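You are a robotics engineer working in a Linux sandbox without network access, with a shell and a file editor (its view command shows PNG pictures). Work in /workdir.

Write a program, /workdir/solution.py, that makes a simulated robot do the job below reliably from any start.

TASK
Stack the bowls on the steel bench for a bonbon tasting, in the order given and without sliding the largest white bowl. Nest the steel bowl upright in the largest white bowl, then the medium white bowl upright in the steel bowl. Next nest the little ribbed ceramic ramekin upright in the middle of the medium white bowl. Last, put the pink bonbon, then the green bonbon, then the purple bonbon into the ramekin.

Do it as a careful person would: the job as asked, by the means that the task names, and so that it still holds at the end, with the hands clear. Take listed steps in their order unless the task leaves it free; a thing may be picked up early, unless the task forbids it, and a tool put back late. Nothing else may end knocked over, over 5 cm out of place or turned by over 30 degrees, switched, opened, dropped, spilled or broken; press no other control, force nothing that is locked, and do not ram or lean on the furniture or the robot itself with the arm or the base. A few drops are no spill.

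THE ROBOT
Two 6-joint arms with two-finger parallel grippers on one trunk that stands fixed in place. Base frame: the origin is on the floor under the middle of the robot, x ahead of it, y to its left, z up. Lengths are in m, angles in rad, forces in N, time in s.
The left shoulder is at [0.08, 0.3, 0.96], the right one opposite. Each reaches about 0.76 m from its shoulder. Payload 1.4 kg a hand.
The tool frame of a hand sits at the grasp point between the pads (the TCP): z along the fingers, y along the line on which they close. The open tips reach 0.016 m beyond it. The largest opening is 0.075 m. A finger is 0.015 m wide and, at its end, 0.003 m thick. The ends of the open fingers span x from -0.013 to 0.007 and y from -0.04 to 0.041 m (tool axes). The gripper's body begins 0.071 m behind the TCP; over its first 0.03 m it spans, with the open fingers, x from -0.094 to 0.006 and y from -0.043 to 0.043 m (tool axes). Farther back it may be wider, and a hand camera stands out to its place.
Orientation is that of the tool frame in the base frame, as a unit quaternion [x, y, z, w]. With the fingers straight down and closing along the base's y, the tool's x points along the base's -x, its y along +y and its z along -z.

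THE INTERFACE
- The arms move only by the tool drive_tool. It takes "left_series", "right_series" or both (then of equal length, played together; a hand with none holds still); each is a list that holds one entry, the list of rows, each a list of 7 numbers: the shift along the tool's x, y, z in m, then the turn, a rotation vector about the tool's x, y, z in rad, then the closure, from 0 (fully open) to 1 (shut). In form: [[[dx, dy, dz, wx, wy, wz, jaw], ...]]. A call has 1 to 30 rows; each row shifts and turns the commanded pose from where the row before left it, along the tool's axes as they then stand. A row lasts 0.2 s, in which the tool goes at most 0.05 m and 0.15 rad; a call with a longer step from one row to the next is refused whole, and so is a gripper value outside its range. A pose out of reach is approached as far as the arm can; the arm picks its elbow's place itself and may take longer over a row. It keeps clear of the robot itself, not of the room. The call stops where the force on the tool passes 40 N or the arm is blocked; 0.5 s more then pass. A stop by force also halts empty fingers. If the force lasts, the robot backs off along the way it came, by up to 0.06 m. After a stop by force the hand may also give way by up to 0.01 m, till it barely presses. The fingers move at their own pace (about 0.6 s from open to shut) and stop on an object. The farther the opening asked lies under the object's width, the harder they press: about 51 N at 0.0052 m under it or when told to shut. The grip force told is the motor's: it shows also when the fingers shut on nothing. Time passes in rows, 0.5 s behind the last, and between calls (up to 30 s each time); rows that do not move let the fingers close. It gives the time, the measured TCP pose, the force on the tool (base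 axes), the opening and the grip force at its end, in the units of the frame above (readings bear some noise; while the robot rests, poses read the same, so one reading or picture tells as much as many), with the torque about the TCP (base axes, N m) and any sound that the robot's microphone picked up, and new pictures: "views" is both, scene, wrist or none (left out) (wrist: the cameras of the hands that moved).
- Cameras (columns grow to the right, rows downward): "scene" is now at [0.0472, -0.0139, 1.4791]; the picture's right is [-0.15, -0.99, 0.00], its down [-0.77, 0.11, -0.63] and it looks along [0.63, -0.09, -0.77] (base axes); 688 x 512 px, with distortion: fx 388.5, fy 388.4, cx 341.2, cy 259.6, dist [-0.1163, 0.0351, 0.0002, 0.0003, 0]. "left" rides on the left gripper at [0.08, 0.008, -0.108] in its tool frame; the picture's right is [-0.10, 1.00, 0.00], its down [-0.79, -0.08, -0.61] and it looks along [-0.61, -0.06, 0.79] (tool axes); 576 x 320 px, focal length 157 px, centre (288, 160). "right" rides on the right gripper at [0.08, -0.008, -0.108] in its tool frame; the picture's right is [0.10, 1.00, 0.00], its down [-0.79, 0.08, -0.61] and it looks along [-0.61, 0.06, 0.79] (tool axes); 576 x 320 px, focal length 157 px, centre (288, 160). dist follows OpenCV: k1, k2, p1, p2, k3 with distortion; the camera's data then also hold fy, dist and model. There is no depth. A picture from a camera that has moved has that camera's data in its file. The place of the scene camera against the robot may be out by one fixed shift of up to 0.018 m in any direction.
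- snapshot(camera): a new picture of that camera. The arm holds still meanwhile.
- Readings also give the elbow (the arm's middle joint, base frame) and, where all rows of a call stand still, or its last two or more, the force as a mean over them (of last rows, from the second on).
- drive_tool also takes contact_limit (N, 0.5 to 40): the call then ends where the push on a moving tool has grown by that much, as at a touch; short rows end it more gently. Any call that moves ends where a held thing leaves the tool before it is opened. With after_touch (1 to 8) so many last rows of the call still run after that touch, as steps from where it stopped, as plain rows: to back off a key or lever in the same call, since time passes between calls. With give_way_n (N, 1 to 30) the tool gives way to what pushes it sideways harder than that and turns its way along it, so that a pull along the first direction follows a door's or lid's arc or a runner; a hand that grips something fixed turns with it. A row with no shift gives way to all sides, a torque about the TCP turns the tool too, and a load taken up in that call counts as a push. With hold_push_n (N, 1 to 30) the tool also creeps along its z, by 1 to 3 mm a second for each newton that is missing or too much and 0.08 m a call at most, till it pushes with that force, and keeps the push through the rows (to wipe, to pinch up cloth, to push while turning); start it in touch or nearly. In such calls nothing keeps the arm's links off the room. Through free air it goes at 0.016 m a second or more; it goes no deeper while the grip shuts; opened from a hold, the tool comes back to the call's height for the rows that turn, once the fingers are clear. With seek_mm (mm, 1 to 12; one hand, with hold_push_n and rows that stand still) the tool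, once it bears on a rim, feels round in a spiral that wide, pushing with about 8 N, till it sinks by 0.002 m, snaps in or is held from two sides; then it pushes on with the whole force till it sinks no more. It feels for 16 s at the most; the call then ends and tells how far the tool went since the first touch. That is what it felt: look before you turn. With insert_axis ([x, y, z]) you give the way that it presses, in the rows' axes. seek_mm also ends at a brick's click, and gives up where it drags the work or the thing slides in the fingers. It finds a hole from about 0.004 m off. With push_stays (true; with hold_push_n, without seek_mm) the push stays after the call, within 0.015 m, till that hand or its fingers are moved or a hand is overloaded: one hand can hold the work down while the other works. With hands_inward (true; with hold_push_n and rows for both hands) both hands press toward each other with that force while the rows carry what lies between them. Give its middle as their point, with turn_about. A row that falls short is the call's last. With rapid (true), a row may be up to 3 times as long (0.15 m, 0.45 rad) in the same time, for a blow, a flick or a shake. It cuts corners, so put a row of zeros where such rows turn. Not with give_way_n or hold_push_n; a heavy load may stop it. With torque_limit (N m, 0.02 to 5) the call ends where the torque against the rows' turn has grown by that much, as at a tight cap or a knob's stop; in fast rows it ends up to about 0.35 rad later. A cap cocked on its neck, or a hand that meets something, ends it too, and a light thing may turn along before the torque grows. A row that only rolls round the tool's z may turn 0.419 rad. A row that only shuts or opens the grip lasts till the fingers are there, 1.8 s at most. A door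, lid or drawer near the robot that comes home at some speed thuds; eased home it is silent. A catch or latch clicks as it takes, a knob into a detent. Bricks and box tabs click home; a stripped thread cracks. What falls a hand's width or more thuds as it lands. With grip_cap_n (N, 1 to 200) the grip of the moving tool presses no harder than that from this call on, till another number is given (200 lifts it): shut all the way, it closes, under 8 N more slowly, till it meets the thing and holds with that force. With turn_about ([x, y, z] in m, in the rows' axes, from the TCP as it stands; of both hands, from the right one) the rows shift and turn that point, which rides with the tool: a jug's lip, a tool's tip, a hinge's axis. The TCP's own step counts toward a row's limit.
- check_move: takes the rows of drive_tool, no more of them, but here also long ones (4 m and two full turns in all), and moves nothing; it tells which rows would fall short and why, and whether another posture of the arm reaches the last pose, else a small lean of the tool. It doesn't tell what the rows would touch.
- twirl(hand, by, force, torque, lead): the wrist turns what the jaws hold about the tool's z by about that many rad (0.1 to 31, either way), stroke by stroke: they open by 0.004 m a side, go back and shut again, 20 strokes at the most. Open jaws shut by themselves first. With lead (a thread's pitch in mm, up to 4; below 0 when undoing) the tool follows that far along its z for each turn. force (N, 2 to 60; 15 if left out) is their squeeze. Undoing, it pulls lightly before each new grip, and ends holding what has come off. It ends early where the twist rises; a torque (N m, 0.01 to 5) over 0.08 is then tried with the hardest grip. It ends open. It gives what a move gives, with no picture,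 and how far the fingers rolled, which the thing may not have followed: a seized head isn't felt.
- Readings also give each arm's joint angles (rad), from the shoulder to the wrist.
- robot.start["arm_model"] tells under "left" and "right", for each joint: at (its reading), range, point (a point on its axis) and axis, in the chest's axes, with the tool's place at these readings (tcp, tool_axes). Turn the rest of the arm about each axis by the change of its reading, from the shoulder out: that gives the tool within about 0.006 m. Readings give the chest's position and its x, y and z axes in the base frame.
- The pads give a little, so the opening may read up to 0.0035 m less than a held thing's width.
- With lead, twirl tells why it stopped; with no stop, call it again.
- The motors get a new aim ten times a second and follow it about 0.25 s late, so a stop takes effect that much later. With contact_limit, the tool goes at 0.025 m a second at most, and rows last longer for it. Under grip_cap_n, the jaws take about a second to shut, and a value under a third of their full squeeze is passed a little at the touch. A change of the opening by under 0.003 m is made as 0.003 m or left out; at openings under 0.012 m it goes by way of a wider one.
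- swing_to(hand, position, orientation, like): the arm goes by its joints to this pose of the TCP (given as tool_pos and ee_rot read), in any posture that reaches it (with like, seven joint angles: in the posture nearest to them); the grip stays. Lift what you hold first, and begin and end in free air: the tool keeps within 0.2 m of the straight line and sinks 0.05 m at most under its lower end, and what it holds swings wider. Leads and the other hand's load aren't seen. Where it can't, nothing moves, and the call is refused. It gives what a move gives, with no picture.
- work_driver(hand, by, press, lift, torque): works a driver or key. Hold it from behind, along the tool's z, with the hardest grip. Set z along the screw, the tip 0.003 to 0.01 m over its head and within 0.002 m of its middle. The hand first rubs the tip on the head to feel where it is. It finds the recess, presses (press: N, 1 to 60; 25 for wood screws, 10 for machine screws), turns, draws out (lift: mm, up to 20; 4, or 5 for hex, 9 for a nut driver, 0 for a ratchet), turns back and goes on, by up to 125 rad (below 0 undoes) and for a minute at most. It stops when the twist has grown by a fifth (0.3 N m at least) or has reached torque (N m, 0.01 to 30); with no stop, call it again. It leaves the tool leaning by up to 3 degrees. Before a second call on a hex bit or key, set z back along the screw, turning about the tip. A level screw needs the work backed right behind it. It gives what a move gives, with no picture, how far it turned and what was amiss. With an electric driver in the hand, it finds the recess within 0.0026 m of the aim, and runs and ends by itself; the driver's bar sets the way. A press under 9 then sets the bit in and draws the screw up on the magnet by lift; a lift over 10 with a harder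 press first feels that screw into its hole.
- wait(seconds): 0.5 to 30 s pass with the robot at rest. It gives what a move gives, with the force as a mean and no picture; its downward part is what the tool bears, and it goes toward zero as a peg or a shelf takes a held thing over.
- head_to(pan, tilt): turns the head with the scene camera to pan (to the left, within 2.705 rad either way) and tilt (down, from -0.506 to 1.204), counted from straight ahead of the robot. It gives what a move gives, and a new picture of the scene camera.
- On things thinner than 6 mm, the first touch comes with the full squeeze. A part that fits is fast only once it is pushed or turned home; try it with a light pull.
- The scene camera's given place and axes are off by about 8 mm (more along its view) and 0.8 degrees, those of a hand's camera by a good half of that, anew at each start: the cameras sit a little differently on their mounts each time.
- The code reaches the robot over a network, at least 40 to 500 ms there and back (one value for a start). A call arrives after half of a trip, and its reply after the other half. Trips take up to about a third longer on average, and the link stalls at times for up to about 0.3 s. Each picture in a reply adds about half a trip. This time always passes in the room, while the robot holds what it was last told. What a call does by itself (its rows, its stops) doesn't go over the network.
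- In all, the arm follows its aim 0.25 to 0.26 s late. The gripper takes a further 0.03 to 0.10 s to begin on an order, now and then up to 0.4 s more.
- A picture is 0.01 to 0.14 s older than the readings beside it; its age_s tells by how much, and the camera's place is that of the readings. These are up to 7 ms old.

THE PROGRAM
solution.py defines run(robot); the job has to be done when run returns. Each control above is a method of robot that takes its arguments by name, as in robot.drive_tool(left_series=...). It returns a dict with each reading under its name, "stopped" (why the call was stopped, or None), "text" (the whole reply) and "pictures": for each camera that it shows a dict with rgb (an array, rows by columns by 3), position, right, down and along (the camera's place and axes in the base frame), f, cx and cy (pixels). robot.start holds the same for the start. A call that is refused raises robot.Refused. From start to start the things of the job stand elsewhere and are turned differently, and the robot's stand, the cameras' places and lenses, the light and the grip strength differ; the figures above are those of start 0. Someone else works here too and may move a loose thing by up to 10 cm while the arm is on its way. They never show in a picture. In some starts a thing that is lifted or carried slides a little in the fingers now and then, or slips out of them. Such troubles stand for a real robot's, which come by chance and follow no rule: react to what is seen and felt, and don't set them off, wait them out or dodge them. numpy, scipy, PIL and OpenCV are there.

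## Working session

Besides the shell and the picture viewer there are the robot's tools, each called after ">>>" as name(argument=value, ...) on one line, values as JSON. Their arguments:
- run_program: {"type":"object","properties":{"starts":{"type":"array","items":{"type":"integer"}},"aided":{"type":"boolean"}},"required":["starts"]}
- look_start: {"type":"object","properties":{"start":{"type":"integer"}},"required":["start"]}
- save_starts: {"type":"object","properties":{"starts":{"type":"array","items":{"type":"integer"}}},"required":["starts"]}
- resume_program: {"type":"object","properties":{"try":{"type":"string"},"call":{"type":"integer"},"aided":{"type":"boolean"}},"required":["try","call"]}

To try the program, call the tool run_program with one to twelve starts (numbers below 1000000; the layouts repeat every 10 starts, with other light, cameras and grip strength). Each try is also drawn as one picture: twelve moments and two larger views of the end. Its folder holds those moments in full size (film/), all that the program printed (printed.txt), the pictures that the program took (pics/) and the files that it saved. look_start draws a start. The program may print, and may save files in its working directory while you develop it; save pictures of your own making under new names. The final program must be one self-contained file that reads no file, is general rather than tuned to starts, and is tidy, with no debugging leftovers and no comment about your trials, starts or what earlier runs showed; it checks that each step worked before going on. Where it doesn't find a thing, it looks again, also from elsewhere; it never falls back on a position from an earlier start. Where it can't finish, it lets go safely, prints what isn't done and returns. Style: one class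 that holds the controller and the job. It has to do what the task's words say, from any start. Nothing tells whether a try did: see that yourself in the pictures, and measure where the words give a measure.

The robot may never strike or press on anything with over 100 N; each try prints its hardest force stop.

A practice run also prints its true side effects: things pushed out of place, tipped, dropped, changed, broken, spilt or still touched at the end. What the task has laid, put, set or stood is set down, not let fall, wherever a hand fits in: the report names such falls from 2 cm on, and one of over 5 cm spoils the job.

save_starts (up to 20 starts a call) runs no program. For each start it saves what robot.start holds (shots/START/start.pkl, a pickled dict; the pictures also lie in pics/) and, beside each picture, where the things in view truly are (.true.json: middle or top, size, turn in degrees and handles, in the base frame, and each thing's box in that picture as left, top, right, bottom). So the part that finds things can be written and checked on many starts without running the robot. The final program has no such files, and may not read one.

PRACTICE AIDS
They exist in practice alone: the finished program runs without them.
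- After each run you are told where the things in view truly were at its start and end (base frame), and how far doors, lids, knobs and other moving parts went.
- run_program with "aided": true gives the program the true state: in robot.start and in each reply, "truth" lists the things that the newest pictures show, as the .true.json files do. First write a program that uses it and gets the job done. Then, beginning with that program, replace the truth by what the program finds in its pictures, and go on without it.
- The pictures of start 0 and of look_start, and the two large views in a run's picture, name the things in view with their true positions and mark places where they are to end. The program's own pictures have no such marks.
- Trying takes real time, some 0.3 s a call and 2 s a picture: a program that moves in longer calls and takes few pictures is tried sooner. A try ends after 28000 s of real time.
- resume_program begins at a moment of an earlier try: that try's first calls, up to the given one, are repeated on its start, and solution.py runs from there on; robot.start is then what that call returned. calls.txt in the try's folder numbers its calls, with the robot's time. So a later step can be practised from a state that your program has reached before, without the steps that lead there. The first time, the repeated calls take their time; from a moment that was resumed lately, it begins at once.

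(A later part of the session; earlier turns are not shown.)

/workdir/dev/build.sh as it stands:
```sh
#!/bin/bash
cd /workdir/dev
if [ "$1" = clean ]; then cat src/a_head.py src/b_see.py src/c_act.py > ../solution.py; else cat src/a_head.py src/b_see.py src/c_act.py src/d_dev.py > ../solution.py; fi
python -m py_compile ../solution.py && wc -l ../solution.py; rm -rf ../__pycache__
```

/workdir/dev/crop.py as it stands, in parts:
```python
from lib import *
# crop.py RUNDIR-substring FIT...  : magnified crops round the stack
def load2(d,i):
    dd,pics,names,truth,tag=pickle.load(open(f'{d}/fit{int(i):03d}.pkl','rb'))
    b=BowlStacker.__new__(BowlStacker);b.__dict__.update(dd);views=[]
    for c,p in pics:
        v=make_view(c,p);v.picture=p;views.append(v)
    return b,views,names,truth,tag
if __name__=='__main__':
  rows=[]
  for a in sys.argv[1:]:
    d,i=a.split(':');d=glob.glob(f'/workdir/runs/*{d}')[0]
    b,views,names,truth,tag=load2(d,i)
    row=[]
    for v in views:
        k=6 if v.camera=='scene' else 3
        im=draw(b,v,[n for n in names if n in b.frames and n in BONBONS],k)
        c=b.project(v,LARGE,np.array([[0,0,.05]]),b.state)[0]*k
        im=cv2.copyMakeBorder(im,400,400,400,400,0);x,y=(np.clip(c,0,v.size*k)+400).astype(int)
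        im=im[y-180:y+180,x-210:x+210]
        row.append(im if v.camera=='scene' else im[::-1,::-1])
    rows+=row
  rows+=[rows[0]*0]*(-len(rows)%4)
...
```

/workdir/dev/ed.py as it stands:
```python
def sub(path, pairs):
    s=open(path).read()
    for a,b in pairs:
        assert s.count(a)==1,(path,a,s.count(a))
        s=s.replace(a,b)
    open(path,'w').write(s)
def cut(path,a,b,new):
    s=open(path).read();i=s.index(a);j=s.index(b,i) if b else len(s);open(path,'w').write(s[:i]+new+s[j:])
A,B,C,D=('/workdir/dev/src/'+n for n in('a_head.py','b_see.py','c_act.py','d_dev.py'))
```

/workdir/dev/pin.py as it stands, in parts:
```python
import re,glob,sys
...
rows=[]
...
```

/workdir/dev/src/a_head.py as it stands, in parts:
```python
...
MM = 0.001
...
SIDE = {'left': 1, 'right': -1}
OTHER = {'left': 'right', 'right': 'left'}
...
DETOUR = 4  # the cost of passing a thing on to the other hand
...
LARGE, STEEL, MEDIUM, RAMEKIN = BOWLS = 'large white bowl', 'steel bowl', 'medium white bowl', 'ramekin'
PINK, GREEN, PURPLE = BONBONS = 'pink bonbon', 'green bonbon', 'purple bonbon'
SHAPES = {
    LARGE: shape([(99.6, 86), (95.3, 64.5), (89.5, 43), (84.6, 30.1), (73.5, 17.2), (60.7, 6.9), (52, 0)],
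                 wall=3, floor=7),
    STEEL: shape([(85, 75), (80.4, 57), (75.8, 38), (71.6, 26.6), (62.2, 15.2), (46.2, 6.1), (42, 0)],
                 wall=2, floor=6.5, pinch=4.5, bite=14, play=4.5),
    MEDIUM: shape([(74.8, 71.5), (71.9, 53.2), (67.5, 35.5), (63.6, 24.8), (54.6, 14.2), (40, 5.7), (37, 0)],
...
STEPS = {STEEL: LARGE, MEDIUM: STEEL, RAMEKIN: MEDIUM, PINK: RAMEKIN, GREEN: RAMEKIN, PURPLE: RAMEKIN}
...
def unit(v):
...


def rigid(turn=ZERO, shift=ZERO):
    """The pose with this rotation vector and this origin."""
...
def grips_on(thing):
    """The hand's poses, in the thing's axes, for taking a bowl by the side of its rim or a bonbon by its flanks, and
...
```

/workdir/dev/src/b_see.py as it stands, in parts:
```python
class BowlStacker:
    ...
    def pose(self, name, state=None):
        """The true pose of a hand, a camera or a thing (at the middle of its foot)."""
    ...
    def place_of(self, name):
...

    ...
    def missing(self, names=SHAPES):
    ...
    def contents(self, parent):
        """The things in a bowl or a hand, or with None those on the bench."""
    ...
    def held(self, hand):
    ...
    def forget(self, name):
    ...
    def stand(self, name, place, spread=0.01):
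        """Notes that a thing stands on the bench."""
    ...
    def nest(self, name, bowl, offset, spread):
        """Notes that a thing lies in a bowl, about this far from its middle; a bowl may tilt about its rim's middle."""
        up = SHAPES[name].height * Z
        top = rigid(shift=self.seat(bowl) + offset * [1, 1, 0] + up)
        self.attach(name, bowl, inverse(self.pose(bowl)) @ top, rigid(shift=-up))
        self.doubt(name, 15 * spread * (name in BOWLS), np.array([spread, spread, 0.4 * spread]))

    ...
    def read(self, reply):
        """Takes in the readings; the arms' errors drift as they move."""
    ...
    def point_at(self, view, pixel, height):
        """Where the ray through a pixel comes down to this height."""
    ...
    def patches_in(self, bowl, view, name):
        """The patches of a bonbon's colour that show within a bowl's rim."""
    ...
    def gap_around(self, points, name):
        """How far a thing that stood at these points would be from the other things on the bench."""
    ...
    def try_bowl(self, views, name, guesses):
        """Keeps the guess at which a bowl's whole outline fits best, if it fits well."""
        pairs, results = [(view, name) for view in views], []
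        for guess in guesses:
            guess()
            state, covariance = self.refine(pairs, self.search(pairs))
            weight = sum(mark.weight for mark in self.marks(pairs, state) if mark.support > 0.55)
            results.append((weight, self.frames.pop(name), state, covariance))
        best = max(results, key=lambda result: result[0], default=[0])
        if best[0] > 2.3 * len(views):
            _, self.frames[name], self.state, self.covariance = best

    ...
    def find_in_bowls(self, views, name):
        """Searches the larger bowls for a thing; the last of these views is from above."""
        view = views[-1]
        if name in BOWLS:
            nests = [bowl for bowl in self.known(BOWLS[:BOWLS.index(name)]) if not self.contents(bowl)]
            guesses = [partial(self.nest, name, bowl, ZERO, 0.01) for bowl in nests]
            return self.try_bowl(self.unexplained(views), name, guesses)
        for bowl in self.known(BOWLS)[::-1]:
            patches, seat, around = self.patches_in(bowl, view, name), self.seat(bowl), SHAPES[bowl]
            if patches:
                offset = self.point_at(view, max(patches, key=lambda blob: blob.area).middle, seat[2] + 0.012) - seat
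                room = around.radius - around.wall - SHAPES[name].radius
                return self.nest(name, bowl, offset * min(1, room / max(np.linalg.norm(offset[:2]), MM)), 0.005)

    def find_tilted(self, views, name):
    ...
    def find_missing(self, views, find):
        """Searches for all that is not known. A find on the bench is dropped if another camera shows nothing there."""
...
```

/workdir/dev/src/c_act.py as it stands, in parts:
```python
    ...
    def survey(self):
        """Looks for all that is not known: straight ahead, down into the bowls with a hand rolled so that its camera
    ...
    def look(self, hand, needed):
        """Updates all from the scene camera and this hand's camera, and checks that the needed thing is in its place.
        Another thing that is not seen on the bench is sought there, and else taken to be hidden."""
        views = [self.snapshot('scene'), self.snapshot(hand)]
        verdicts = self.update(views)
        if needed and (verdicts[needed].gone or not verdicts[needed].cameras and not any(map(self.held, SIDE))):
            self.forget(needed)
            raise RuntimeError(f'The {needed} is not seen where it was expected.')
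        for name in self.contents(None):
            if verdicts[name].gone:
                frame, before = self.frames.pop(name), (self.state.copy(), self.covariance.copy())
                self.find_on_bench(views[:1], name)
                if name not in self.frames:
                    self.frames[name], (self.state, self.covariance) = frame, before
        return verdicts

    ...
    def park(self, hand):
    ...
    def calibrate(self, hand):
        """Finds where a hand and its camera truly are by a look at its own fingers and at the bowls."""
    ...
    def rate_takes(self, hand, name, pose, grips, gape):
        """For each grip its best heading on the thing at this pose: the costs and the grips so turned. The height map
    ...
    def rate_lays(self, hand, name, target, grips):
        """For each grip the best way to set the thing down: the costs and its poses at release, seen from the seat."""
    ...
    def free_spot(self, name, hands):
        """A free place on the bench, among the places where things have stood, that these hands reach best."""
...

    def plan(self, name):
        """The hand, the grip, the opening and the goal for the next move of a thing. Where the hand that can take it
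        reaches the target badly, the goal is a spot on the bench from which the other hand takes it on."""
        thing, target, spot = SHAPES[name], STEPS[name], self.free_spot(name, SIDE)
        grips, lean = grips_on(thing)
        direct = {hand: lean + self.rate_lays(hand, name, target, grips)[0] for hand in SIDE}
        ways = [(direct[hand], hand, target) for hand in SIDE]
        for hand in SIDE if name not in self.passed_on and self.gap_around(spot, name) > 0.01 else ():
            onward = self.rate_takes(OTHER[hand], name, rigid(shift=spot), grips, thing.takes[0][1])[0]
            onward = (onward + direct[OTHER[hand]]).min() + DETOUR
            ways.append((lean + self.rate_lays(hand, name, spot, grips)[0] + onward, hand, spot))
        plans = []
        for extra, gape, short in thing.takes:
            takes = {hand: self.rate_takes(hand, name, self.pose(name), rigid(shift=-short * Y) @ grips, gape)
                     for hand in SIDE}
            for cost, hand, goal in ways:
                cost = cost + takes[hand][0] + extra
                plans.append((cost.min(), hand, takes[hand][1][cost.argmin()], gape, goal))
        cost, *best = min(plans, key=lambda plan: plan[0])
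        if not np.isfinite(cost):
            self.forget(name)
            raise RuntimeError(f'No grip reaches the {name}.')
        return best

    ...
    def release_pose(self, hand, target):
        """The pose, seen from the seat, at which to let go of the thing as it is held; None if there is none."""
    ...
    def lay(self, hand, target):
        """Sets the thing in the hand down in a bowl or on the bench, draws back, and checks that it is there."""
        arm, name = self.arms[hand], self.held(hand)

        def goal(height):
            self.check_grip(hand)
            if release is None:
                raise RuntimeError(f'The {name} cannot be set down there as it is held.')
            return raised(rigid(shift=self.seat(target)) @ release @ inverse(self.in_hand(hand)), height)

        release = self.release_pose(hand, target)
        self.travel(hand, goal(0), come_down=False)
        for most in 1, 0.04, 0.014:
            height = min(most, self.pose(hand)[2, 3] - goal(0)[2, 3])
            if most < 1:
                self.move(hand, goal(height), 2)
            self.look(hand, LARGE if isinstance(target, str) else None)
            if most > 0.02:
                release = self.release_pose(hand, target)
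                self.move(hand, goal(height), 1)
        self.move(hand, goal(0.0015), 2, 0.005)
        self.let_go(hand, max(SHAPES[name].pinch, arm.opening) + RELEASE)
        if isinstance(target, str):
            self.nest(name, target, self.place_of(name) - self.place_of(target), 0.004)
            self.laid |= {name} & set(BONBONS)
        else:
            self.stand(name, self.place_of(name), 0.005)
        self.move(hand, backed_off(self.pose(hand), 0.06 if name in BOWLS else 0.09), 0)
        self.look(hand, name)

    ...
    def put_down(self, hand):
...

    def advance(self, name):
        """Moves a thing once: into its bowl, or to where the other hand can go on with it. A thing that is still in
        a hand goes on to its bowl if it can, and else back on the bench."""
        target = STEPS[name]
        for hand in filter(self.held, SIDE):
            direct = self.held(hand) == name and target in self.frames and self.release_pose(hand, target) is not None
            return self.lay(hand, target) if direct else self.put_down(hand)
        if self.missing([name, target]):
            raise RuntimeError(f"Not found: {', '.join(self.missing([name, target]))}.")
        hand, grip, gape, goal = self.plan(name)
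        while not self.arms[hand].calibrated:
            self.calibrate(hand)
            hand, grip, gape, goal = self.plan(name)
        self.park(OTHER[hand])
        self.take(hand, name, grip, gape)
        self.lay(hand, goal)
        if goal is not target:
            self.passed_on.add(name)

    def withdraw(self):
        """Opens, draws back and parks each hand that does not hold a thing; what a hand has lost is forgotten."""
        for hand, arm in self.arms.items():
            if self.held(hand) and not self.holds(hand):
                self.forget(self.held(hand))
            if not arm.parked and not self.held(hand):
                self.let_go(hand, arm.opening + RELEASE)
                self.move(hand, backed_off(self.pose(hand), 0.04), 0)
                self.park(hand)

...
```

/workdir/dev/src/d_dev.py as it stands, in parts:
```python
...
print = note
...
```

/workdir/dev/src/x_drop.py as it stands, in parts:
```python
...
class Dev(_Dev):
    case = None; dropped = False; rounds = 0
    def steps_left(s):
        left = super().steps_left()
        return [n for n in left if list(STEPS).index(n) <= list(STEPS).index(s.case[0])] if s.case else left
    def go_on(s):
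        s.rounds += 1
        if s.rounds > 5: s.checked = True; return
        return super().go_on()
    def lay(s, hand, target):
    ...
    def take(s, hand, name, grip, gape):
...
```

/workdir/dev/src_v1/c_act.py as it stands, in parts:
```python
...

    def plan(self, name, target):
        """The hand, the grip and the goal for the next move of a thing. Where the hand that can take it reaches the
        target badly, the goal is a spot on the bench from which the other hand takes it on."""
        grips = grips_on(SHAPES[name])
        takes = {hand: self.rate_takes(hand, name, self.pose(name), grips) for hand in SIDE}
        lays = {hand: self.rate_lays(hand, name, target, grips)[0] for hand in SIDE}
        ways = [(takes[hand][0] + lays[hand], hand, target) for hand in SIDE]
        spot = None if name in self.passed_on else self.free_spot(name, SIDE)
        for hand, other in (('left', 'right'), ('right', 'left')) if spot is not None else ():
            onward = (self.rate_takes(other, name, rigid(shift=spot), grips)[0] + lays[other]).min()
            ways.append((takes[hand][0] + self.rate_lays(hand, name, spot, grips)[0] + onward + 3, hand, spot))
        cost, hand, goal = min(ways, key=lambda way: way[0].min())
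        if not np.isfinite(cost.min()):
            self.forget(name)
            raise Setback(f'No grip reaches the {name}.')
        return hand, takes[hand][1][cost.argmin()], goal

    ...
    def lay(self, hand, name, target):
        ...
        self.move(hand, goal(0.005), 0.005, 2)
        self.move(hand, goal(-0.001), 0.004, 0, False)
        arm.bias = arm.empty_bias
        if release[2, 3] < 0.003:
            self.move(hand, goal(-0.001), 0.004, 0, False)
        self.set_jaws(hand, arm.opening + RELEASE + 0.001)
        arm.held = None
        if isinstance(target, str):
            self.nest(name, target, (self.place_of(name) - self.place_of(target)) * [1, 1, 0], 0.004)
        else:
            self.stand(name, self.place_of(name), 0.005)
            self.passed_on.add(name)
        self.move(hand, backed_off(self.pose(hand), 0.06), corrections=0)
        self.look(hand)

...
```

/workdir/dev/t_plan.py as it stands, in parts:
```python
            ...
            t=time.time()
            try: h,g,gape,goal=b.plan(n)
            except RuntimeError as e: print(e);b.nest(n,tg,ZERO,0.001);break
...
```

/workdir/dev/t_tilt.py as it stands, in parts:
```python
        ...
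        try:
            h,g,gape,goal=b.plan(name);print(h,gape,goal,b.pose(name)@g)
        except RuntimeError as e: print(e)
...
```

```bash
cd /workdir/dev; cat > e24.py <<'EOF'
from ed import *
sub(B,[("if best[0] > 2.3 * len(views):","if best[0] > 1.1 + 1.2 * len(views):"),
("""            patches, seat, around = self.patches_in(bowl, view, name), self.seat(bowl), SHAPES[bowl]
            if patches:
                offset = self.point_at(view, max(patches, key=lambda blob: blob.area).middle, seat[2] + 0.012) - seat
                room = around.radius - around.wall - SHAPES[name].radius
                return self.nest(name, bowl, offset * min(1, room / max(np.linalg.norm(offset[:2]), MM)), 0.005)
""","""            blob = max(self.patches_in(bowl, view, name), key=lambda blob: blob.area, default=None)
            if blob and (bowl == RAMEKIN or blob.area > 80):
                wedged = 0.03 * any(inner in BOWLS for inner in self.contents(bowl))
                seat, room = self.seat(bowl), SHAPES[bowl].radius - SHAPES[bowl].wall - SHAPES[name].radius
                offset = (self.point_at(view, blob.middle, seat[2] + wedged + 0.012) - seat) * [1, 1, 0]
                return self.nest(name, bowl, unit(offset) * min(np.linalg.norm(offset), room) + wedged * Z, 0.005)
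"""),
("top = rigid(shift=self.seat(bowl) + offset * [1, 1, 0] + up)","top = rigid(shift=self.seat(bowl) + offset + up)"),
("about this far from its middle; a bowl","about this far from its seat; a bowl")])
sub(C,[("self.nest(name, target, self.place_of(name) - self.place_of(target), 0.004)","self.nest(name, target, (self.place_of(name) - self.place_of(target)) * [1, 1, 0], 0.004)")])
cut(C,"    def plan(self","        plans = []",'''    def plan(self, name, target):
        """The hand, the grip, the opening and the goal for the next move of a thing. With no target, or where the hand
        that can take it reaches the target badly, the goal is a spot on the bench from which it is taken on later."""
        thing, spot, ways = SHAPES[name], self.free_spot(name, SIDE), []
        grips, lean = grips_on(thing)
        direct = {hand: lean + self.rate_lays(hand, name, target, grips)[0] for hand in SIDE if target}
        for hand in SIDE:
            aside = lean + self.rate_lays(hand, name, spot, grips)[0]
            ways.append((direct[hand], hand, target) if target else (aside, hand, spot))
            if target and name not in self.passed_on and self.gap_around(spot, name) > 0.01:
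                onward = self.rate_takes(OTHER[hand], name, rigid(shift=spot), grips, thing.takes[0][1])[0]
                ways.append((aside + (onward + direct[OTHER[hand]]).min() + DETOUR, hand, spot))
''')
cut(C,"    def advance(self","    def withdraw",'''    def transfer(self, name, target):
        """Moves a thing once: into its target, or to a spot on the bench."""
        hand, grip, gape, goal = self.plan(name, target)
        while not self.arms[hand].calibrated:
            self.calibrate(hand)
            hand, grip, gape, goal = self.plan(name, target)
        self.park(OTHER[hand])
        self.take(hand, name, grip, gape)
        self.lay(hand, goal)
        if target and goal is not target:
            self.passed_on.add(name)

    def retrieve(self, bonbon):
        """Gets at a bonbon that has fallen in beside the ramekin: the ramekin goes on the bench, and then the bonbon."""
        if RAMEKIN in self.contents(MEDIUM):
            self.transfer(RAMEKIN, None)
            self.forget(bonbon)
            self.withdraw()
            self.survey()
        else:
            self.transfer(bonbon, None)

    def advance(self, name):
        """Makes the next move that this step needs. A thing that is still in a hand goes on to its bowl if it can, and
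        else back on the bench."""
        target = STEPS[name]
        for hand in filter(self.held, SIDE):
            direct = self.held(hand) == name and target in self.frames and self.release_pose(hand, target) is not None
            return self.lay(hand, target) if direct else self.put_down(hand)
        for bonbon in set(self.contents(MEDIUM)) & set(BONBONS):
            return self.retrieve(bonbon)
        if self.missing([name, target]):
            raise RuntimeError(f"Not found: {', '.join(self.missing([name, target]))}.")
        self.transfer(name, target)

''')
s=open('src/x_drop.py').read()
import re
i=s.index('CASES =');j=s.index('_Dev =')
s=s[:i]+'''CASES = {(0.58,-0.04,0.59,-0.35): (PURPLE, .058), (0.69,-0.06,0.71,-0.40): (RAMEKIN, .045), (0.64,-0.06,0.69,-0.36): (GREEN, .058),
         (0.58,-0.06,0.68,-0.39): (PINK, .058), (0.64,-0.16,0.62,-0.50): (PURPLE, .075), (0.64,-0.11,0.58,-0.40): (GREEN, .095),
         (0.64,-0.01,0.68,-0.27): (PURPLE, .11), (0.69,-0.01,0.71,-0.21): (GREEN, .058), (0.65,-0.09,0.72,-0.33): (RAMEKIN, .045),
         (0.64,-0.11,0.65,-0.43): (PINK, .085)}
'''+s[j:]
i=s.index('    def steps_left');j=s.index('    def go_on')
s=s[:i]+s[j:]
s=s.replace('s.rounds > 5','s.rounds > 12')
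open('src/x_drop.py','w').write(s)
EOF
python e24.py; ./build.sh; sed -i 's/b.plan(name)/b.plan(name,STEPS[name])/' t_tilt.py; sed -i 's/b.plan(n)/b.plan(n,tg)/' t_plan.py
cat > t1.py <<'EOF'
from crop import *
for r,k in (33,34),(39,43):
  b,views,names,truth,tag=load2(f'/workdir/runs/039_start{r}',k); b.find_missing(views,b.find_in_bowls)
  print(b.frames[PINK].parent,(b.place_of(PINK)+.0075*Z-b.place_of(LARGE)-.043*Z)*1e3,(np.array(truth[PINK]['centre'])-truth[LARGE]['centre'])*1e3)
  h,g,gape,goal=b.plan(RAMEKIN,None); P=b.pose(RAMEKIN)@g; print(h,gape,goal,np.degrees(np.arccos(-P[2,2])))
  b.stand(RAMEKIN,goal)
  for n in BONBONS:
   for off in (0,0),(20,0),(-20,0),(0,20),(0,-20):
    b.nest(n,MEDIUM,np.r_[off,0]*MM,.002)
    try: h,g,gape,goal=b.plan(n,None); P=b.pose(n)@g; print(n,off,h,gape,goal,round(np.degrees(np.arccos(-P[2,2]))), b.rate_takes(h,n,b.pose(n),g[None],gape)[0])
    except RuntimeError as e: print(off,e)
   b.forget(n)
EOF
python t1.py
```

```text
1600 ../solution.py
medium white bowl [  8.83 -48.05  15.67] [ 15. -47.  11.]
right 0.018 [0.59 0.1  0.9 ] 43.098860241734265
pink bonbon (0, 0) right 0.046 [0.56 0.2  0.9 ] 32 [1.08]
pink bonbon (20, 0) right 0.046 [0.56 0.2  0.9 ] 40 [2.51]
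pink bonbon (-20, 0) right 0.046 [0.56 0.2  0.9 ] 28 [4.99]
pink bonbon (0, 20) right 0.046 [0.56 0.2  0.9 ] 36 [4.27]
(0, -20) No grip reaches the pink bonbon.
green bonbon (0, 0) right 0.046 [0.56 0.2  0.9 ] 32 [0.88]
green bonbon (20, 0) right 0.046 [0.56 0.2  0.9 ] 40 [1.41]
green bonbon (-20, 0) right 0.039 [0.56 0.2  0.9 ] 28 [4.07]
green bonbon (0, 20) right 0.039 [0.56 0.2  0.9 ] 32 [2.45]
(0, -20) No grip reaches the green bonbon.
purple bonbon (0, 0) right 0.046 [0.57 0.2  0.9 ] 32 [0.92]
purple bonbon (20, 0) right 0.046 [0.57 0.2  0.9 ] 36 [1.74]
purple bonbon (-20, 0) right 0.039 [0.57 0.2  0.9 ] 28 [4.72]
purple bonbon (0, 20) right 0.046 [0.57 0.2  0.9 ] 36 [3.03]
(0, -20) No grip reaches the purple bonbon.
medium white bowl [-40.62 -31.62  16.86] [-43. -34.  27.]
right 0.018 [0.59 0.04 0.9 ] 41.9347212146549
pink bonbon (0, 0) right 0.046 [ 0.53 -0.02  0.9 ] 40 [1.43]
pink bonbon (20, 0) right 0.046 [ 0.53 -0.02  0.9 ] 44 [3.29]
(-20, 0) No grip reaches the pink bonbon.
pink bonbon (0, 20) right 0.039 [ 0.53 -0.02  0.9 ] 44 [5.22]
(0, -20) No grip reaches the pink bonbon.
green bonbon (0, 0) right 0.046 [ 0.53 -0.02  0.9 ] 40 [1.39]
green bonbon (20, 0) right 0.046 [ 0.53 -0.02  0.9 ] 44 [2.83]
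(-20, 0) No grip reaches the green bonbon.
green bonbon (0, 20) right 0.039 [ 0.53 -0.02  0.9 ] 44 [5.44]
(0, -20) No grip reaches the green bonbon.
purple bonbon (0, 0) right 0.046 [ 0.54 -0.02  0.9 ] 40 [1.38]
purple bonbon (20, 0) right 0.046 [ 0.54 -0.02  0.9 ] 44 [3.33]
(-20, 0) No grip reaches the purple bonbon.
purple bonbon (0, 20) right 0.039 [ 0.54 -0.02  0.9 ] 40 [6.17]
(0, -20) No grip reaches the purple bonbon.
```

```bash
cd /workdir/dev; cat > e25.py <<'EOF'
from ed import *
sub(C,[("        thing, spot, ways = SHAPES[name], self.free_spot(name, SIDE), []\n","        thing, ways = SHAPES[name], []\n"),
("""            aside = lean + self.rate_lays""","""            spot = self.free_spot(name, SIDE if target else [hand])
            aside = lean + self.rate_lays""")])
EOF
python e25.py; python t1.py | head -3; ./build.sh; cat src/x_drop.py >> ../solution.py; python -m py_compile ../solution.py; rm -rf ../__pycache__; cp -r src src_v8
```

```text
medium white bowl [  8.83 -48.05  15.67] [ 15. -47.  11.]
right 0.018 [ 0.64 -0.25  0.9 ] 43.098860241734265
pink bonbon (0, 0) right 0.046 [ 0.65 -0.36  0.9 ] 36 [0.62]
1601 ../solution.py
```

>>> run_program(starts=[40,41,42,43,44,45,46,47,48,49], aided=true)

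```text
start 40: the program ran to its end; ended at 572 s after 429 calls; force stops 0; side effects: none; picture: runs/040_start40/film.png
truly, at the start (base frame, m): mixing bowl middle [0.594, -0.348, 0.938], turned 139.0 degrees; mixing bowl middle [0.581, -0.038, 0.943], turned -171.0 degrees; weighing bowl middle [0.64, 0.16, 0.935], turned 0.0 degrees; ramekin middle [0.61, 0.351, 0.923], turned 132.0 degrees; heart bonbon middle [0.544, -0.197, 0.907], turned -180.0 degrees; pointed bonbon middle [0.531, 0.236, 0.912], turned -146.0 degrees; domed bonbon middle [0.517, 0.135, 0.909], turned -129.0 degrees; round bonbon middle [0.6, 0.48, 0.91], turned 0.0 degrees; domed bonbon middle [0.829, 0.385, 0.913], turned -100.0 degrees; open gift box middle [0.84, 0.23, 0.916], turned -90.0 degrees
truly, at the end (base frame, m): mixing bowl middle [0.585, -0.035, 0.945], turned 153.0 degrees; mixing bowl middle [0.579, -0.038, 0.943], turned -172.0 degrees; weighing bowl middle [0.582, -0.033, 0.949], turned -16.0 degrees; ramekin middle [0.583, -0.033, 0.944], turned 100.0 degrees; heart bonbon middle [0.597, -0.013, 0.936], turned -155.0 degrees; pointed bonbon middle [0.599, -0.045, 0.941], turned -157.0 degrees; domed bonbon middle [0.561, -0.043, 0.939], turned 1.0 degrees; round bonbon middle [0.6, 0.48, 0.91], turned 0.0 degrees

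start 41: the program ran to its end; ended at 525 s after 252 calls; force stops 0; side effects: ramekin tipped; picture: runs/040_start41/film.png
truly, at the start (base frame, m): mixing bowl middle [0.711, -0.399, 0.938], turned -163.0 degrees; mixing bowl middle [0.69, -0.06, 0.943], turned 0.0 degrees; weighing bowl middle [0.746, 0.182, 0.935], turned 87.0 degrees; ramekin middle [0.657, 0.369, 0.923], turned -126.0 degrees; heart bonbon middle [0.59, -0.182, 0.907], turned 0.0 degrees; pointed bonbon middle [0.566, 0.141, 0.912], turned -48.0 degrees; domed bonbon middle [0.627, 0.132, 0.909], turned 29.0 degrees; round bonbon middle [0.65, 0.48, 0.91], turned 0.0 degrees
truly, at the end (base frame, m): mixing bowl middle [0.687, -0.064, 0.945], turned -141.0 degrees; mixing bowl middle [0.688, -0.06, 0.943], turned -1.0 degrees; weighing bowl middle [0.686, -0.059, 0.949], turned 73.0 degrees; ramekin middle [0.689, -0.073, 0.964], turned -172.0 degrees; heart bonbon middle [0.59, -0.182, 0.907], turned 0.0 degrees; pointed bonbon middle [0.566, 0.141, 0.912], turned -48.0 degrees; domed bonbon middle [0.627, 0.132, 0.909], turned 29.0 degrees; round bonbon middle [0.65, 0.48, 0.91], turned 0.0 degrees

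start 42: the program ran to its end; ended at 547 s after 344 calls; force stops 0; side effects: none; picture: runs/040_start42/film.png
truly, at the start (base frame, m): mixing bowl middle [0.687, -0.357, 0.938], turned 92.0 degrees; mixing bowl middle [0.64, -0.06, 0.943], turned 0.0 degrees; weighing bowl middle [0.685, 0.137, 0.935], turned -83.0 degrees; ramekin middle [0.565, 0.283, 0.923], turned 87.0 degrees; heart bonbon middle [0.515, -0.287, 0.907], turned -93.0 degrees; pointed bonbon middle [0.516, 0.179, 0.912], turned 179.0 degrees; domed bonbon middle [0.527, 0.072, 0.909], turned 162.0 degrees; round bonbon middle [0.6, 0.48, 0.91], turned 0.0 degrees; domed bonbon middle [0.829, 0.385, 0.913], turned -100.0 degrees; open gift box middle [0.84, 0.23, 0.916], turned -90.0 degrees
truly, at the end (base frame, m): mixing bowl middle [0.639, -0.063, 0.945], turned 117.0 degrees; mixing bowl middle [0.638, -0.06, 0.943], turned -1.0 degrees; weighing bowl middle [0.639, -0.061, 0.949], turned -111.0 degrees; ramekin middle [0.64, -0.06, 0.944], turned 67.0 degrees; heart bonbon middle [0.646, -0.051, 0.936], turned -114.0 degrees; pointed bonbon middle [0.624, -0.007, 0.973], turned -158.0 degrees; domed bonbon middle [0.527, 0.072, 0.909], turned 162.0 degrees; round bonbon middle [0.6, 0.48, 0.91], turned 0.0 degrees
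truly, parts that move: bench scale tare button slides from 0 (shut) to 2 (open) mm: -0 at the start, -0 to -0 on the way, -0 at the end

start 43: the program ran to its end; ended at 492 s after 266 calls; force stops 0; side effects: none; picture: runs/040_start43/film.png
truly, at the start (base frame, m): mixing bowl middle [0.675, -0.392, 0.938], turned 83.0 degrees; mixing bowl middle [0.584, -0.062, 0.943], turned 102.0 degrees; weighing bowl middle [0.64, 0.16, 0.935], turned 0.0 degrees; ramekin middle [0.587, 0.397, 0.923], turned -20.0 degrees; heart bonbon middle [0.601, -0.262, 0.907], turned 163.0 degrees; pointed bonbon middle [0.599, 0.286, 0.912], turned 10.0 degrees; domed bonbon middle [0.518, 0.139, 0.909], turned 81.0 degrees; round bonbon middle [0.6, 0.48, 0.91], turned 0.0 degrees; domed bonbon middle [0.829, 0.385, 0.913], turned -100.0 degrees
truly, at the end (base frame, m): mixing bowl middle [0.588, -0.06, 0.945], turned 120.0 degrees; mixing bowl middle [0.584, -0.062, 0.943], turned 102.0 degrees; weighing bowl middle [0.588, -0.057, 0.949], turned -19.0 degrees; ramekin middle [0.588, -0.058, 0.944], turned -49.0 degrees; heart bonbon middle [0.632, -0.13, 0.99], turned 89.0 degrees; pointed bonbon middle [0.599, 0.286, 0.912], turned 10.0 degrees; domed bonbon middle [0.518, 0.139, 0.909], turned 81.0 degrees; round bonbon middle [0.6, 0.48, 0.91], turned 0.0 degrees

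start 44: the program ran to its end; ended at 717 s after 487 calls; force stops 0; side effects: none; picture: runs/040_start44/film.png
truly, at the start (base frame, m): mixing bowl middle [0.625, -0.5, 0.938], turned 163.0 degrees; mixing bowl middle [0.64, -0.16, 0.943], turned 0.0 degrees; weighing bowl middle [0.668, 0.123, 0.935], turned 118.0 degrees; ramekin middle [0.7, 0.347, 0.923], turned -85.0 degrees; heart bonbon middle [0.521, -0.322, 0.907], turned 30.0 degrees; pointed bonbon middle [0.526, 0.072, 0.912], turned 126.0 degrees; domed bonbon middle [0.616, -0.02, 0.909], turned 172.0 degrees; domed bonbon middle [0.829, 0.285, 0.913], turned -100.0 degrees; domed bonbon middle [0.828, 0.347, 0.913], turned -105.0 degrees; domed bonbon middle [0.826, 0.411, 0.913], turned -92.0 degrees
truly, at the end (base frame, m): mixing bowl middle [0.641, -0.162, 0.945], turned -166.0 degrees; mixing bowl middle [0.639, -0.16, 0.943], turned -1.0 degrees; weighing bowl middle [0.64, -0.163, 0.949], turned 126.0 degrees; ramekin middle [0.64, -0.164, 0.944], turned -110.0 degrees; heart bonbon middle [0.65, -0.149, 0.936], turned 39.0 degrees; pointed bonbon middle [0.645, -0.172, 0.939], turned 9.0 degrees; domed bonbon middle [0.613, -0.078, 0.99], turned -164.0 degrees; round bonbon middle [0.6, 0.38, 0.91], turned 0.0 degrees
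truly, parts that move: bench scale tare button slides from 0 (shut) to 2 (open) mm: -0 at the start, -0 to -0 on the way, -0 at the end

start 45: the program ran to its end; ended at 730 s after 437 calls; force stops 0; side effects: none; picture: runs/040_start45/film.png
truly, at the start (base frame, m): mixing bowl middle [0.582, -0.401, 0.938], turned -88.0 degrees; mixing bowl middle [0.64, -0.11, 0.943], turned 0.0 degrees; weighing bowl middle [0.67, 0.11, 0.935], turned -167.0 degrees; ramekin middle [0.678, 0.277, 0.923], turned 56.0 degrees; heart bonbon middle [0.531, -0.272, 0.907], turned 165.0 degrees; pointed bonbon middle [0.545, 0.321, 0.912], turned 10.0 degrees; domed bonbon middle [0.533, 0.119, 0.909], turned -101.0 degrees; round bonbon middle [0.6, 0.43, 0.91], turned 0.0 degrees; domed bonbon middle [0.829, 0.335, 0.913], turned -100.0 degrees; domed bonbon middle [0.828, 0.397, 0.913], turned -105.0 degrees
truly, at the end (base frame, m): mixing bowl middle [0.638, -0.115, 0.945], turned -62.0 degrees; mixing bowl middle [0.639, -0.11, 0.943], turned -1.0 degrees; weighing bowl middle [0.639, -0.112, 0.949], turned 171.0 degrees; ramekin middle [0.638, -0.112, 0.944], turned 14.0 degrees; heart bonbon middle [0.654, -0.095, 0.936], turned 142.0 degrees; pointed bonbon middle [0.589, -0.038, 0.991], turned -95.0 degrees; domed bonbon middle [0.533, 0.119, 0.909], turned -101.0 degrees; round bonbon middle [0.6, 0.43, 0.91], turned 0.0 degrees

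start 46: the program ran to its end; ended at 520 s after 371 calls; force stops 0; side effects: none; picture: runs/040_start46/film.png
truly, at the start (base frame, m): mixing bowl middle [0.677, -0.273, 0.938], turned -109.0 degrees; mixing bowl middle [0.64, -0.01, 0.943], turned 0.0 degrees; weighing bowl middle [0.67, 0.207, 0.935], turned 66.0 degrees; ramekin middle [0.61, 0.399, 0.923], turned 179.0 degrees; heart bonbon middle [0.633, -0.135, 0.907], turned 0.0 degrees; pointed bonbon middle [0.513, 0.17, 0.912], turned 179.0 degrees; domed bonbon middle [0.525, 0.124, 0.909], turned -177.0 degrees; round bonbon middle [0.6, 0.53, 0.91], turned 0.0 degrees; open gift box middle [0.84, 0.28, 0.916], turned -90.0 degrees
truly, at the end (base frame, m): mixing bowl middle [0.642, -0.012, 0.945], turned -87.0 degrees; mixing bowl middle [0.639, -0.011, 0.943], turned -1.0 degrees; weighing bowl middle [0.642, -0.007, 0.949], turned 46.0 degrees; ramekin middle [0.641, -0.007, 0.944], turned 154.0 degrees; heart bonbon middle [0.651, 0.009, 0.936], turned -12.0 degrees; pointed bonbon middle [0.652, -0.023, 0.941], turned -149.0 degrees; domed bonbon middle [0.619, 0.089, 0.91], turned -83.0 degrees; round bonbon middle [0.6, 0.53, 0.91], turned 0.0 degrees

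start 47: the program ran to its end; ended at 600 s after 429 calls; force stops 0; side effects: none; picture: runs/040_start47/film.png
truly, at the start (base frame, m): mixing bowl middle [0.707, -0.208, 0.938], turned -89.0 degrees; mixing bowl middle [0.69, -0.01, 0.943], turned 0.0 degrees; weighing bowl middle [0.722, 0.205, 0.935], turned -177.0 degrees; ramekin middle [0.74, 0.437, 0.923], turned -65.0 degrees; heart bonbon middle [0.575, -0.195, 0.907], turned 100.0 degrees; pointed bonbon middle [0.588, 0.367, 0.912], turned 32.0 degrees; domed bonbon middle [0.565, 0.123, 0.909], turned -16.0 degrees; round bonbon middle [0.65, 0.53, 0.91], turned 0.0 degrees
truly, at the end (base frame, m): mixing bowl middle [0.688, -0.013, 0.945], turned -82.0 degrees; mixing bowl middle [0.688, -0.01, 0.943], turned -1.0 degrees; weighing bowl middle [0.686, -0.009, 0.949], turned 168.0 degrees; ramekin middle [0.687, -0.008, 0.944], turned -101.0 degrees; heart bonbon middle [0.706, 0.008, 0.936], turned 76.0 degrees; domed bonbon middle [0.703, -0.022, 0.938], turned -28.0 degrees

start 48: the program ran to its end; ended at 1218 s after 884 calls; force stops 0; side effects: none; picture: runs/040_start48/film.png
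truly, at the start (base frame, m): mixing bowl middle [0.722, -0.327, 0.938], turned -11.0 degrees; mixing bowl middle [0.647, -0.088, 0.943], turned 173.0 degrees; weighing bowl middle [0.713, 0.152, 0.935], turned -87.0 degrees; ramekin middle [0.682, 0.343, 0.923], turned 148.0 degrees; heart bonbon middle [0.562, -0.251, 0.907], turned -98.0 degrees; pointed bonbon middle [0.568, 0.348, 0.912], turned -4.0 degrees; domed bonbon middle [0.598, 0.166, 0.909], turned -124.0 degrees; round bonbon middle [0.65, 0.48, 0.91], turned 0.0 degrees
truly, at the end (base frame, m): mixing bowl middle [0.649, -0.09, 0.945], turned 10.0 degrees; mixing bowl middle [0.645, -0.088, 0.943], turned 172.0 degrees; weighing bowl middle [0.651, -0.086, 0.949], turned -114.0 degrees; ramekin middle [0.65, -0.086, 0.944], turned 146.0 degrees; heart bonbon middle [0.658, -0.071, 0.936], turned -80.0 degrees; pointed bonbon middle [0.656, -0.102, 0.939], turned 2.0 degrees; domed bonbon middle [0.632, -0.085, 0.939], turned -79.0 degrees; round bonbon middle [0.65, 0.48, 0.91], turned 0.0 degrees

start 49: the program ran to its end; ended at 474 s after 288 calls; force stops 0; side effects: none; picture: runs/040_start49/film.png
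truly, at the start (base frame, m): mixing bowl middle [0.648, -0.429, 0.938], turned -72.0 degrees; mixing bowl middle [0.64, -0.11, 0.943], turned 0.0 degrees; weighing bowl middle [0.64, 0.11, 0.935], turned 0.0 degrees; ramekin middle [0.567, 0.324, 0.923], turned 75.0 degrees; heart bonbon middle [0.524, -0.238, 0.907], turned 177.0 degrees; pointed bonbon middle [0.634, 0.218, 0.912], turned -79.0 degrees; domed bonbon middle [0.517, 0.081, 0.909], turned -146.0 degrees; round bonbon middle [0.6, 0.43, 0.91], turned 0.0 degrees; domed bonbon middle [0.829, 0.335, 0.913], turned -100.0 degrees; domed bonbon middle [0.828, 0.397, 0.913], turned -105.0 degrees
truly, at the end (base frame, m): mixing bowl middle [0.642, -0.109, 0.945], turned -54.0 degrees; mixing bowl middle [0.638, -0.11, 0.943], turned -1.0 degrees; weighing bowl middle [0.638, -0.113, 0.949], turned -20.0 degrees; ramekin middle [0.638, -0.112, 0.944], turned 31.0 degrees; heart bonbon middle [0.6, -0.146, 0.949], turned 141.0 degrees; pointed bonbon middle [0.634, 0.218, 0.912], turned -79.0 degrees; domed bonbon middle [0.517, 0.081, 0.909], turned -146.0 degrees; round bonbon middle [0.6, 0.43, 0.91], turned 0.0 degrees
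```

```bash
cd /workdir/dev; python summ.py 40 | sed 's/PEERin_bowls/P/g; s/PEERon_bench/p/g; s/is not seen where it was expected/unseen/g'; for s in 40 41 42 43 44 45 46 47 48 49; do echo $s $(grep -h "DROP\|LANDED" /workdir/runs/040_start$s/dev.txt | cut -c13-); done; python pin.py 40
```

```text
S40: | f3 ste.r53 o3.2 h2t0 | f12 med.l64 o4.0 h4t0 | f21 ram.l48 o6.4 h5t0 | f29 pin.r48 o28.8/1.7 h10t0 | f37 gre.l44 o26.8/1.3 {The left does not hold the green.} {The left does not hold the green.} {The left does not hold the green.} h6t7 | f46 gre.l44 o28.8/2.4 h8t7 | f54 pur.l28 o27.6/2.2 {dropped} h24t14 P {real 1583 cpu 73 robot 572}
S41: | f3 ste.r57 o2.7 h5t0 | f12 med.l64 o5.1 h5t0 | f20 ram.l60 o6.5 {dropped} h15t6 P p p {Not found: ramekin.} P p p {Not found: ramekin.} P p p {Not found: ramekin.} P p p {Not found: ramekin.} P p p {Not done: the ramekin is not in the medium white bowl.} {Not done: the pink is not in the ramekin.} {Not done: the green is not in the ramekin.} {Not done: the purple is not in the ramekin.} {real 1516 cpu 85 robot 525}
S42: | f3 ste.r53 o5.1 h5t0 | f12 med.l64 o5.5 h4t0 | f21 ram.l56 o6.2 h11t0 | f29 pin.r48 o27.3/1.2 h9t0 | f37 gre.l48 o27.3/2.4 {dropped} h23t14 P | f45 ram.r44n {The ramekin unseen.} P {No grip reaches the green.} P {No grip reaches the green.} P {No grip reaches the green.} P {No grip reaches the green.} P {No grip reaches the green.} P {No grip reaches the green.} P {No grip reaches the green.} P {No grip reaches the green.} P {No grip reaches the green.} P {No grip reaches the green.} {Not done: the ramekin is not in the medium white bowl.} {Not done: the green is not in the ramekin.} {Not done: the purple is not in the ramekin.} {real 1473 cpu 73 robot 547}
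S43: | f3 ste.r50 o2.5 h0t0 | f12 med.l56 o4.7 h5t0 | f20 ram.l52 o6.5 h10t0 | f28 pin.r44 o28.1/2.6 {dropped} h2t0 P {No grip reaches the pink.} P {No grip reaches the pink.} P {No grip reaches the pink.} P {No grip reaches the pink.} P {No grip reaches the pink.} P {No grip reaches the pink.} P {No grip reaches the pink.} P {No grip reaches the pink.} P {No grip reaches the pink.} P {No grip reaches the pink.} P {No grip reaches the pink.} {Not done: the pink is not in the ramekin.} {Not done: the green is not in the ramekin.} {Not done: the purple is not in the ramekin.} {real 1353 cpu 106 robot 492}
S44: | f3 ste.r50 o4.1 h2t0 | f13 med.l64 o5.5 h15t10 | f21 ram.l60 o6.1 >bench h0t0 | f29 ram.r60 o6.7 h8t0 | f37 pin.r48 o27.8/1.7 h4t0 | f46 gre.r48 o27.8/2.6 h15t7 | f54 pur.r44 o27.5/1.9 {dropped} h23t0 P p p {Not found: purple.} P p p {Not found: purple.} P p p {Not found: purple.} P p p {Not found: purple.} P p p {Not done: the purple is not in the ramekin.} {real 2055 cpu 79 robot 716}
S45: | f3 ste.r53 o4.4 h4t0 | f12 med.l64 o3.6 h3t0 | f21 ram.l60 o6.1 >bench h0t0 | f29 ram.r52 o6.3 h5t0 | f37 pin.r48 o30.6/1.5 h6t0 | f45 gre.l44 o28.9/2.6 >bench h0t0 | f53 gre.r48 o27.9/2.1 {dropped} h16t7 P p p {Not found: green.} P p p {Not found: green.} P {No grip reaches the green.} P {No grip reaches the green.} P {No grip reaches the green.} P {No grip reaches the green.} P p p {Not done: the green is not in the ramekin.} {Not done: the purple is not in the ramekin.} {real 2024 cpu 89 robot 730}
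S46: | f3 ste.r50 o4.3 h2t0 | f12 med.l60 o4.7 h3t0 | f20 ram.l52 o6.2 !!112 SLIP h7t0 | f26 ram.l52 o6.2 h6t0 | f34 pin.r48 o28.9/1.8 h14t7 | f42 gre.l48 o28.1/2.2 h14t7 | f50 pur.l28 o28.1/1.2 !!352    !! 352 drive_tool None {'heard': 'thud'} {dropped} h24t21 {No grip reaches the purple.} {No grip reaches the purple.} {No grip reaches the purple.} {No grip reaches the purple.} {No grip reaches the purple.} {No grip reaches the purple.} {No grip reaches the purple.} {No grip reaches the purple.} {No grip reaches the purple.} {No grip reaches the purple.} {Not done: the purple is not in the ramekin.} {real 1520 cpu 108 robot 480}
S47: | f3 ste.r57 o3.6 h4t0 | f13 med.l64 o2.9 h4t0 | f23 ram.l60 o6.8 h19t3 | f31 pin.r48 o27.7/1.6 h21t14 | f39 gre.l44 {The green unseen.} | f42 gre.l44 o27.7/1.5 >bench h0t0 | f50 gre.r48 o29.2/1.3 {dropped} h28t14 P | f58 pur.l24 o29.2/2.2 h33t42 {real 1641 cpu 59 robot 599}
S48: | f3 ste.r53 o4.8 h4t0 | f12 med.l64 o4.8 h4t0 | f22 ram.l60 o5.6 !!121 SLIP h9t0 | f28 ram.l60 o6.2 h6t0 | f37 pin.r48 o26.9/2.0 h13t7 | f45 gre.l44 {The green unseen.} | f49 gre.l44 o24.9/0.9 {The left has no good grip on the green.} | f53 gre.l44 o24.9/0.2 {The left has no good grip on the green.} | f57 gre.l44 o24.4/0.1 {The left has no good grip on the green.} | f61 gre.l44 o29.1/2.5 h27t21 | f69 pur.l32 o26.3/1.5 {The left does not hold the purple.} | f74 pur.l32 o28.6/1.3 {The left does not hold the purple.} | f79 pur.l32 o25.2/0.0 {The left has no good grip on the purple.} | f83 pur.l32 o25.5/0.1 {The left has no good grip on the purple.} | f87 pur.l32 o27.2/2.5 h28t28 {The purple unseen.} P {real 3362 cpu 102 robot 1218}
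S49: | f3 ste.r50 o3.0 h0t0 | f11 med.r64 o3.7 h4t0 | f20 ram.l60 o6.5 >bench h0t0 | f28 ram.r48 o5.3 h3t0 | f36 pin.r48 o30.2/1.8 {dropped} h3t0 P {No grip reaches the ramekin.} P {No grip reaches the pink.} P {No grip reaches the pink.} P {No grip reaches the pink.} P {No grip reaches the pink.} P {No grip reaches the pink.} P {No grip reaches the pink.} P {No grip reaches the pink.} P {No grip reaches the pink.} P {No grip reaches the pink.} P {No grip reaches the pink.} {Not done: the ramekin is not in the medium white bowl.} {Not done: the pink is not in the ramekin.} {Not done: the green is not in the ramekin.} {Not done: the purple is not in the ramekin.} {real 1323 cpu 66 robot 474}
40 DROP from [-29.0 56.1 98.9] LANDED [-18.0 -5.0 -4.0] 112
41 DROP from [ -7.5 46.0 102.4] LANDED [ 1.0 -13.0 21.0] 87
42 DROP from [-5.8 38.8 94.4] LANDED [-13.0 52.0 30.0] 36
43 DROP from [ 26.0 -57.6 97.7] LANDED [ 48.0 -68.0 47.0] 9
44 DROP from [-19.3 65.7 101.4] LANDED [-26.0 82.0 47.0] 40
45 DROP from [-36.2 68.4 95.9] LANDED [-50.0 72.0 48.0] 44
46 DROP from [-83.0 94.4 90.8] LANDED [-20.0 100.0 -33.0] 112
47 DROP from [-28.5 25.0 94.4] LANDED [-17.0 16.0 -2.0] 0
48
49 DROP from [-49.7 -49.7 98.9] LANDED [-38.0 -36.0 6.0] 86
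gre l 44 040:40 miss -6 at 1.1 2.1 -0.2 T  31.8>30.0/0.9 28.6>26.8/1.2
gre l 44 040:40 miss 1 at 0.0 0.9 -0.7 T  32.6>30.8/1.1 30.6>29.2/1.1 30.2>28.8/2.2
gre l 44 040:45 miss 3 at -2.0 0.5 -0.4 T  30.4>29.1/2.5
gre l 44 040:47 miss 4 at -1.6 0.0 -0.4 T  29.3>27.7/1.6
gre l 44 040:48 miss -1 at 0.1 1.7 -0.1 F  27.4>25.8/1.7 26.6>25.5/4.2 26.6>24.9/0.9^0.8
gre l 44 040:48 miss -1 at -0.4 2.0 -0.2 F  30.0>28.3/0.9 28.8>27.2/1.0 28.0>26.6/2.6 26.9>25.5/1.5
gre l 44 040:48 miss -2 at -0.8 1.9 -0.4 F  31.1>29.7/2.1 30.0>28.3/0.9 29.1>27.7/2.4 28.3>26.9/2.1 27.4>26.0/2.1 26.6>25.2/2.7
gre l 44 040:48 miss 0 at -0.6 1.5 -0.5 T  31.1>29.4/1.4 30.2>29.1/2.5
gre l 48 040:42 miss 0 at 0.5 0.2 0.5 T  28.9>27.3/1.8
gre l 48 040:46 miss 5 at -0.8 1.0 -0.9 T  29.7>28.1/1.5
gre r 48 040:44 miss 2 at 1.6 -0.8 2.3 T  39.5>40.0/1.1 29.7>28.4/1.5 29.1>28.1/3.1
gre r 48 040:45 miss -4 at 0.6 0.7 -1.1 T  29.2>27.9/2.9
gre r 48 040:47 miss -2 at -1.0 2.0 -0.8 T  30.7>29.2/1.2
pin r 44 040:43 miss 2 at 1.5 -1.7 0.7 T  30.0>28.4/1.2 29.3>28.1/2.4
pin r 48 040:40 miss 5 at 1.1 -0.3 1.5 T  31.0>29.6/1.0 30.2>28.8/1.5
pin r 48 040:42 miss 2 at -0.6 -0.3 0.4 T  28.9>27.3/1.5
pin r 48 040:44 miss 1 at -0.8 1.9 0.3 T  29.4>27.8/2.0
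pin r 48 040:45 miss -1 at 0.9 -0.4 1.7 T  32.1>30.6/1.4
pin r 48 040:46 miss 2 at -0.2 -1.2 -0.8 T  30.5>29.3/1.4 30.1>28.9/2.2
pin r 48 040:47 miss -2 at -0.3 -1.0 1.2 T  30.0>28.4/1.2 29.3>27.7/1.3
pin r 48 040:48 miss 6 at 0.6 -0.6 -0.4 T  28.6>26.9/1.7
pin r 48 040:49 miss -1 at -0.6 -0.5 1.2 T  31.5>30.2/2.1
pur l 24 040:47 miss 7 at -0.5 0.8 1.0 T  35.4>33.8/1.2 31.4>29.9/1.6 30.7>29.2/2.1
pur l 28 040:40 miss -3 at -1.5 0.7 -0.5 T  35.4>34.4/3.9 29.0>27.6/2.4
pur l 28 040:46 miss 0 at -0.9 0.5 0.2 T  29.3>28.1/1.5
pur l 32 040:48 miss -1 at 0.5 1.4 -0.5 T  30.5>28.8/1.0 29.7>28.3/2.1 27.7>26.3/1.3
pur l 32 040:48 miss 4 at -1.3 -0.1 -1.1 T  30.0>28.6/1.7
pur l 32 040:48 miss 2 at -1.0 0.7 -0.8 F  29.1>29.7/2.7
pur l 32 040:48 miss 3 at 0.1 -0.1 -0.6 F  30.0>28.6/1.4 29.1>27.7/1.5 28.3>26.6/1.0^1.3 27.4>25.8/1.4
pur l 32 040:48 miss 1 at 0.1 -1.1 -0.4 T  29.4>28.0/1.7 28.6>27.4/3.0
pur r 44 040:44 miss 2 at 0.5 -1.5 -0.6 T  30.0>28.1/1.1 28.9>27.5/1.9
```

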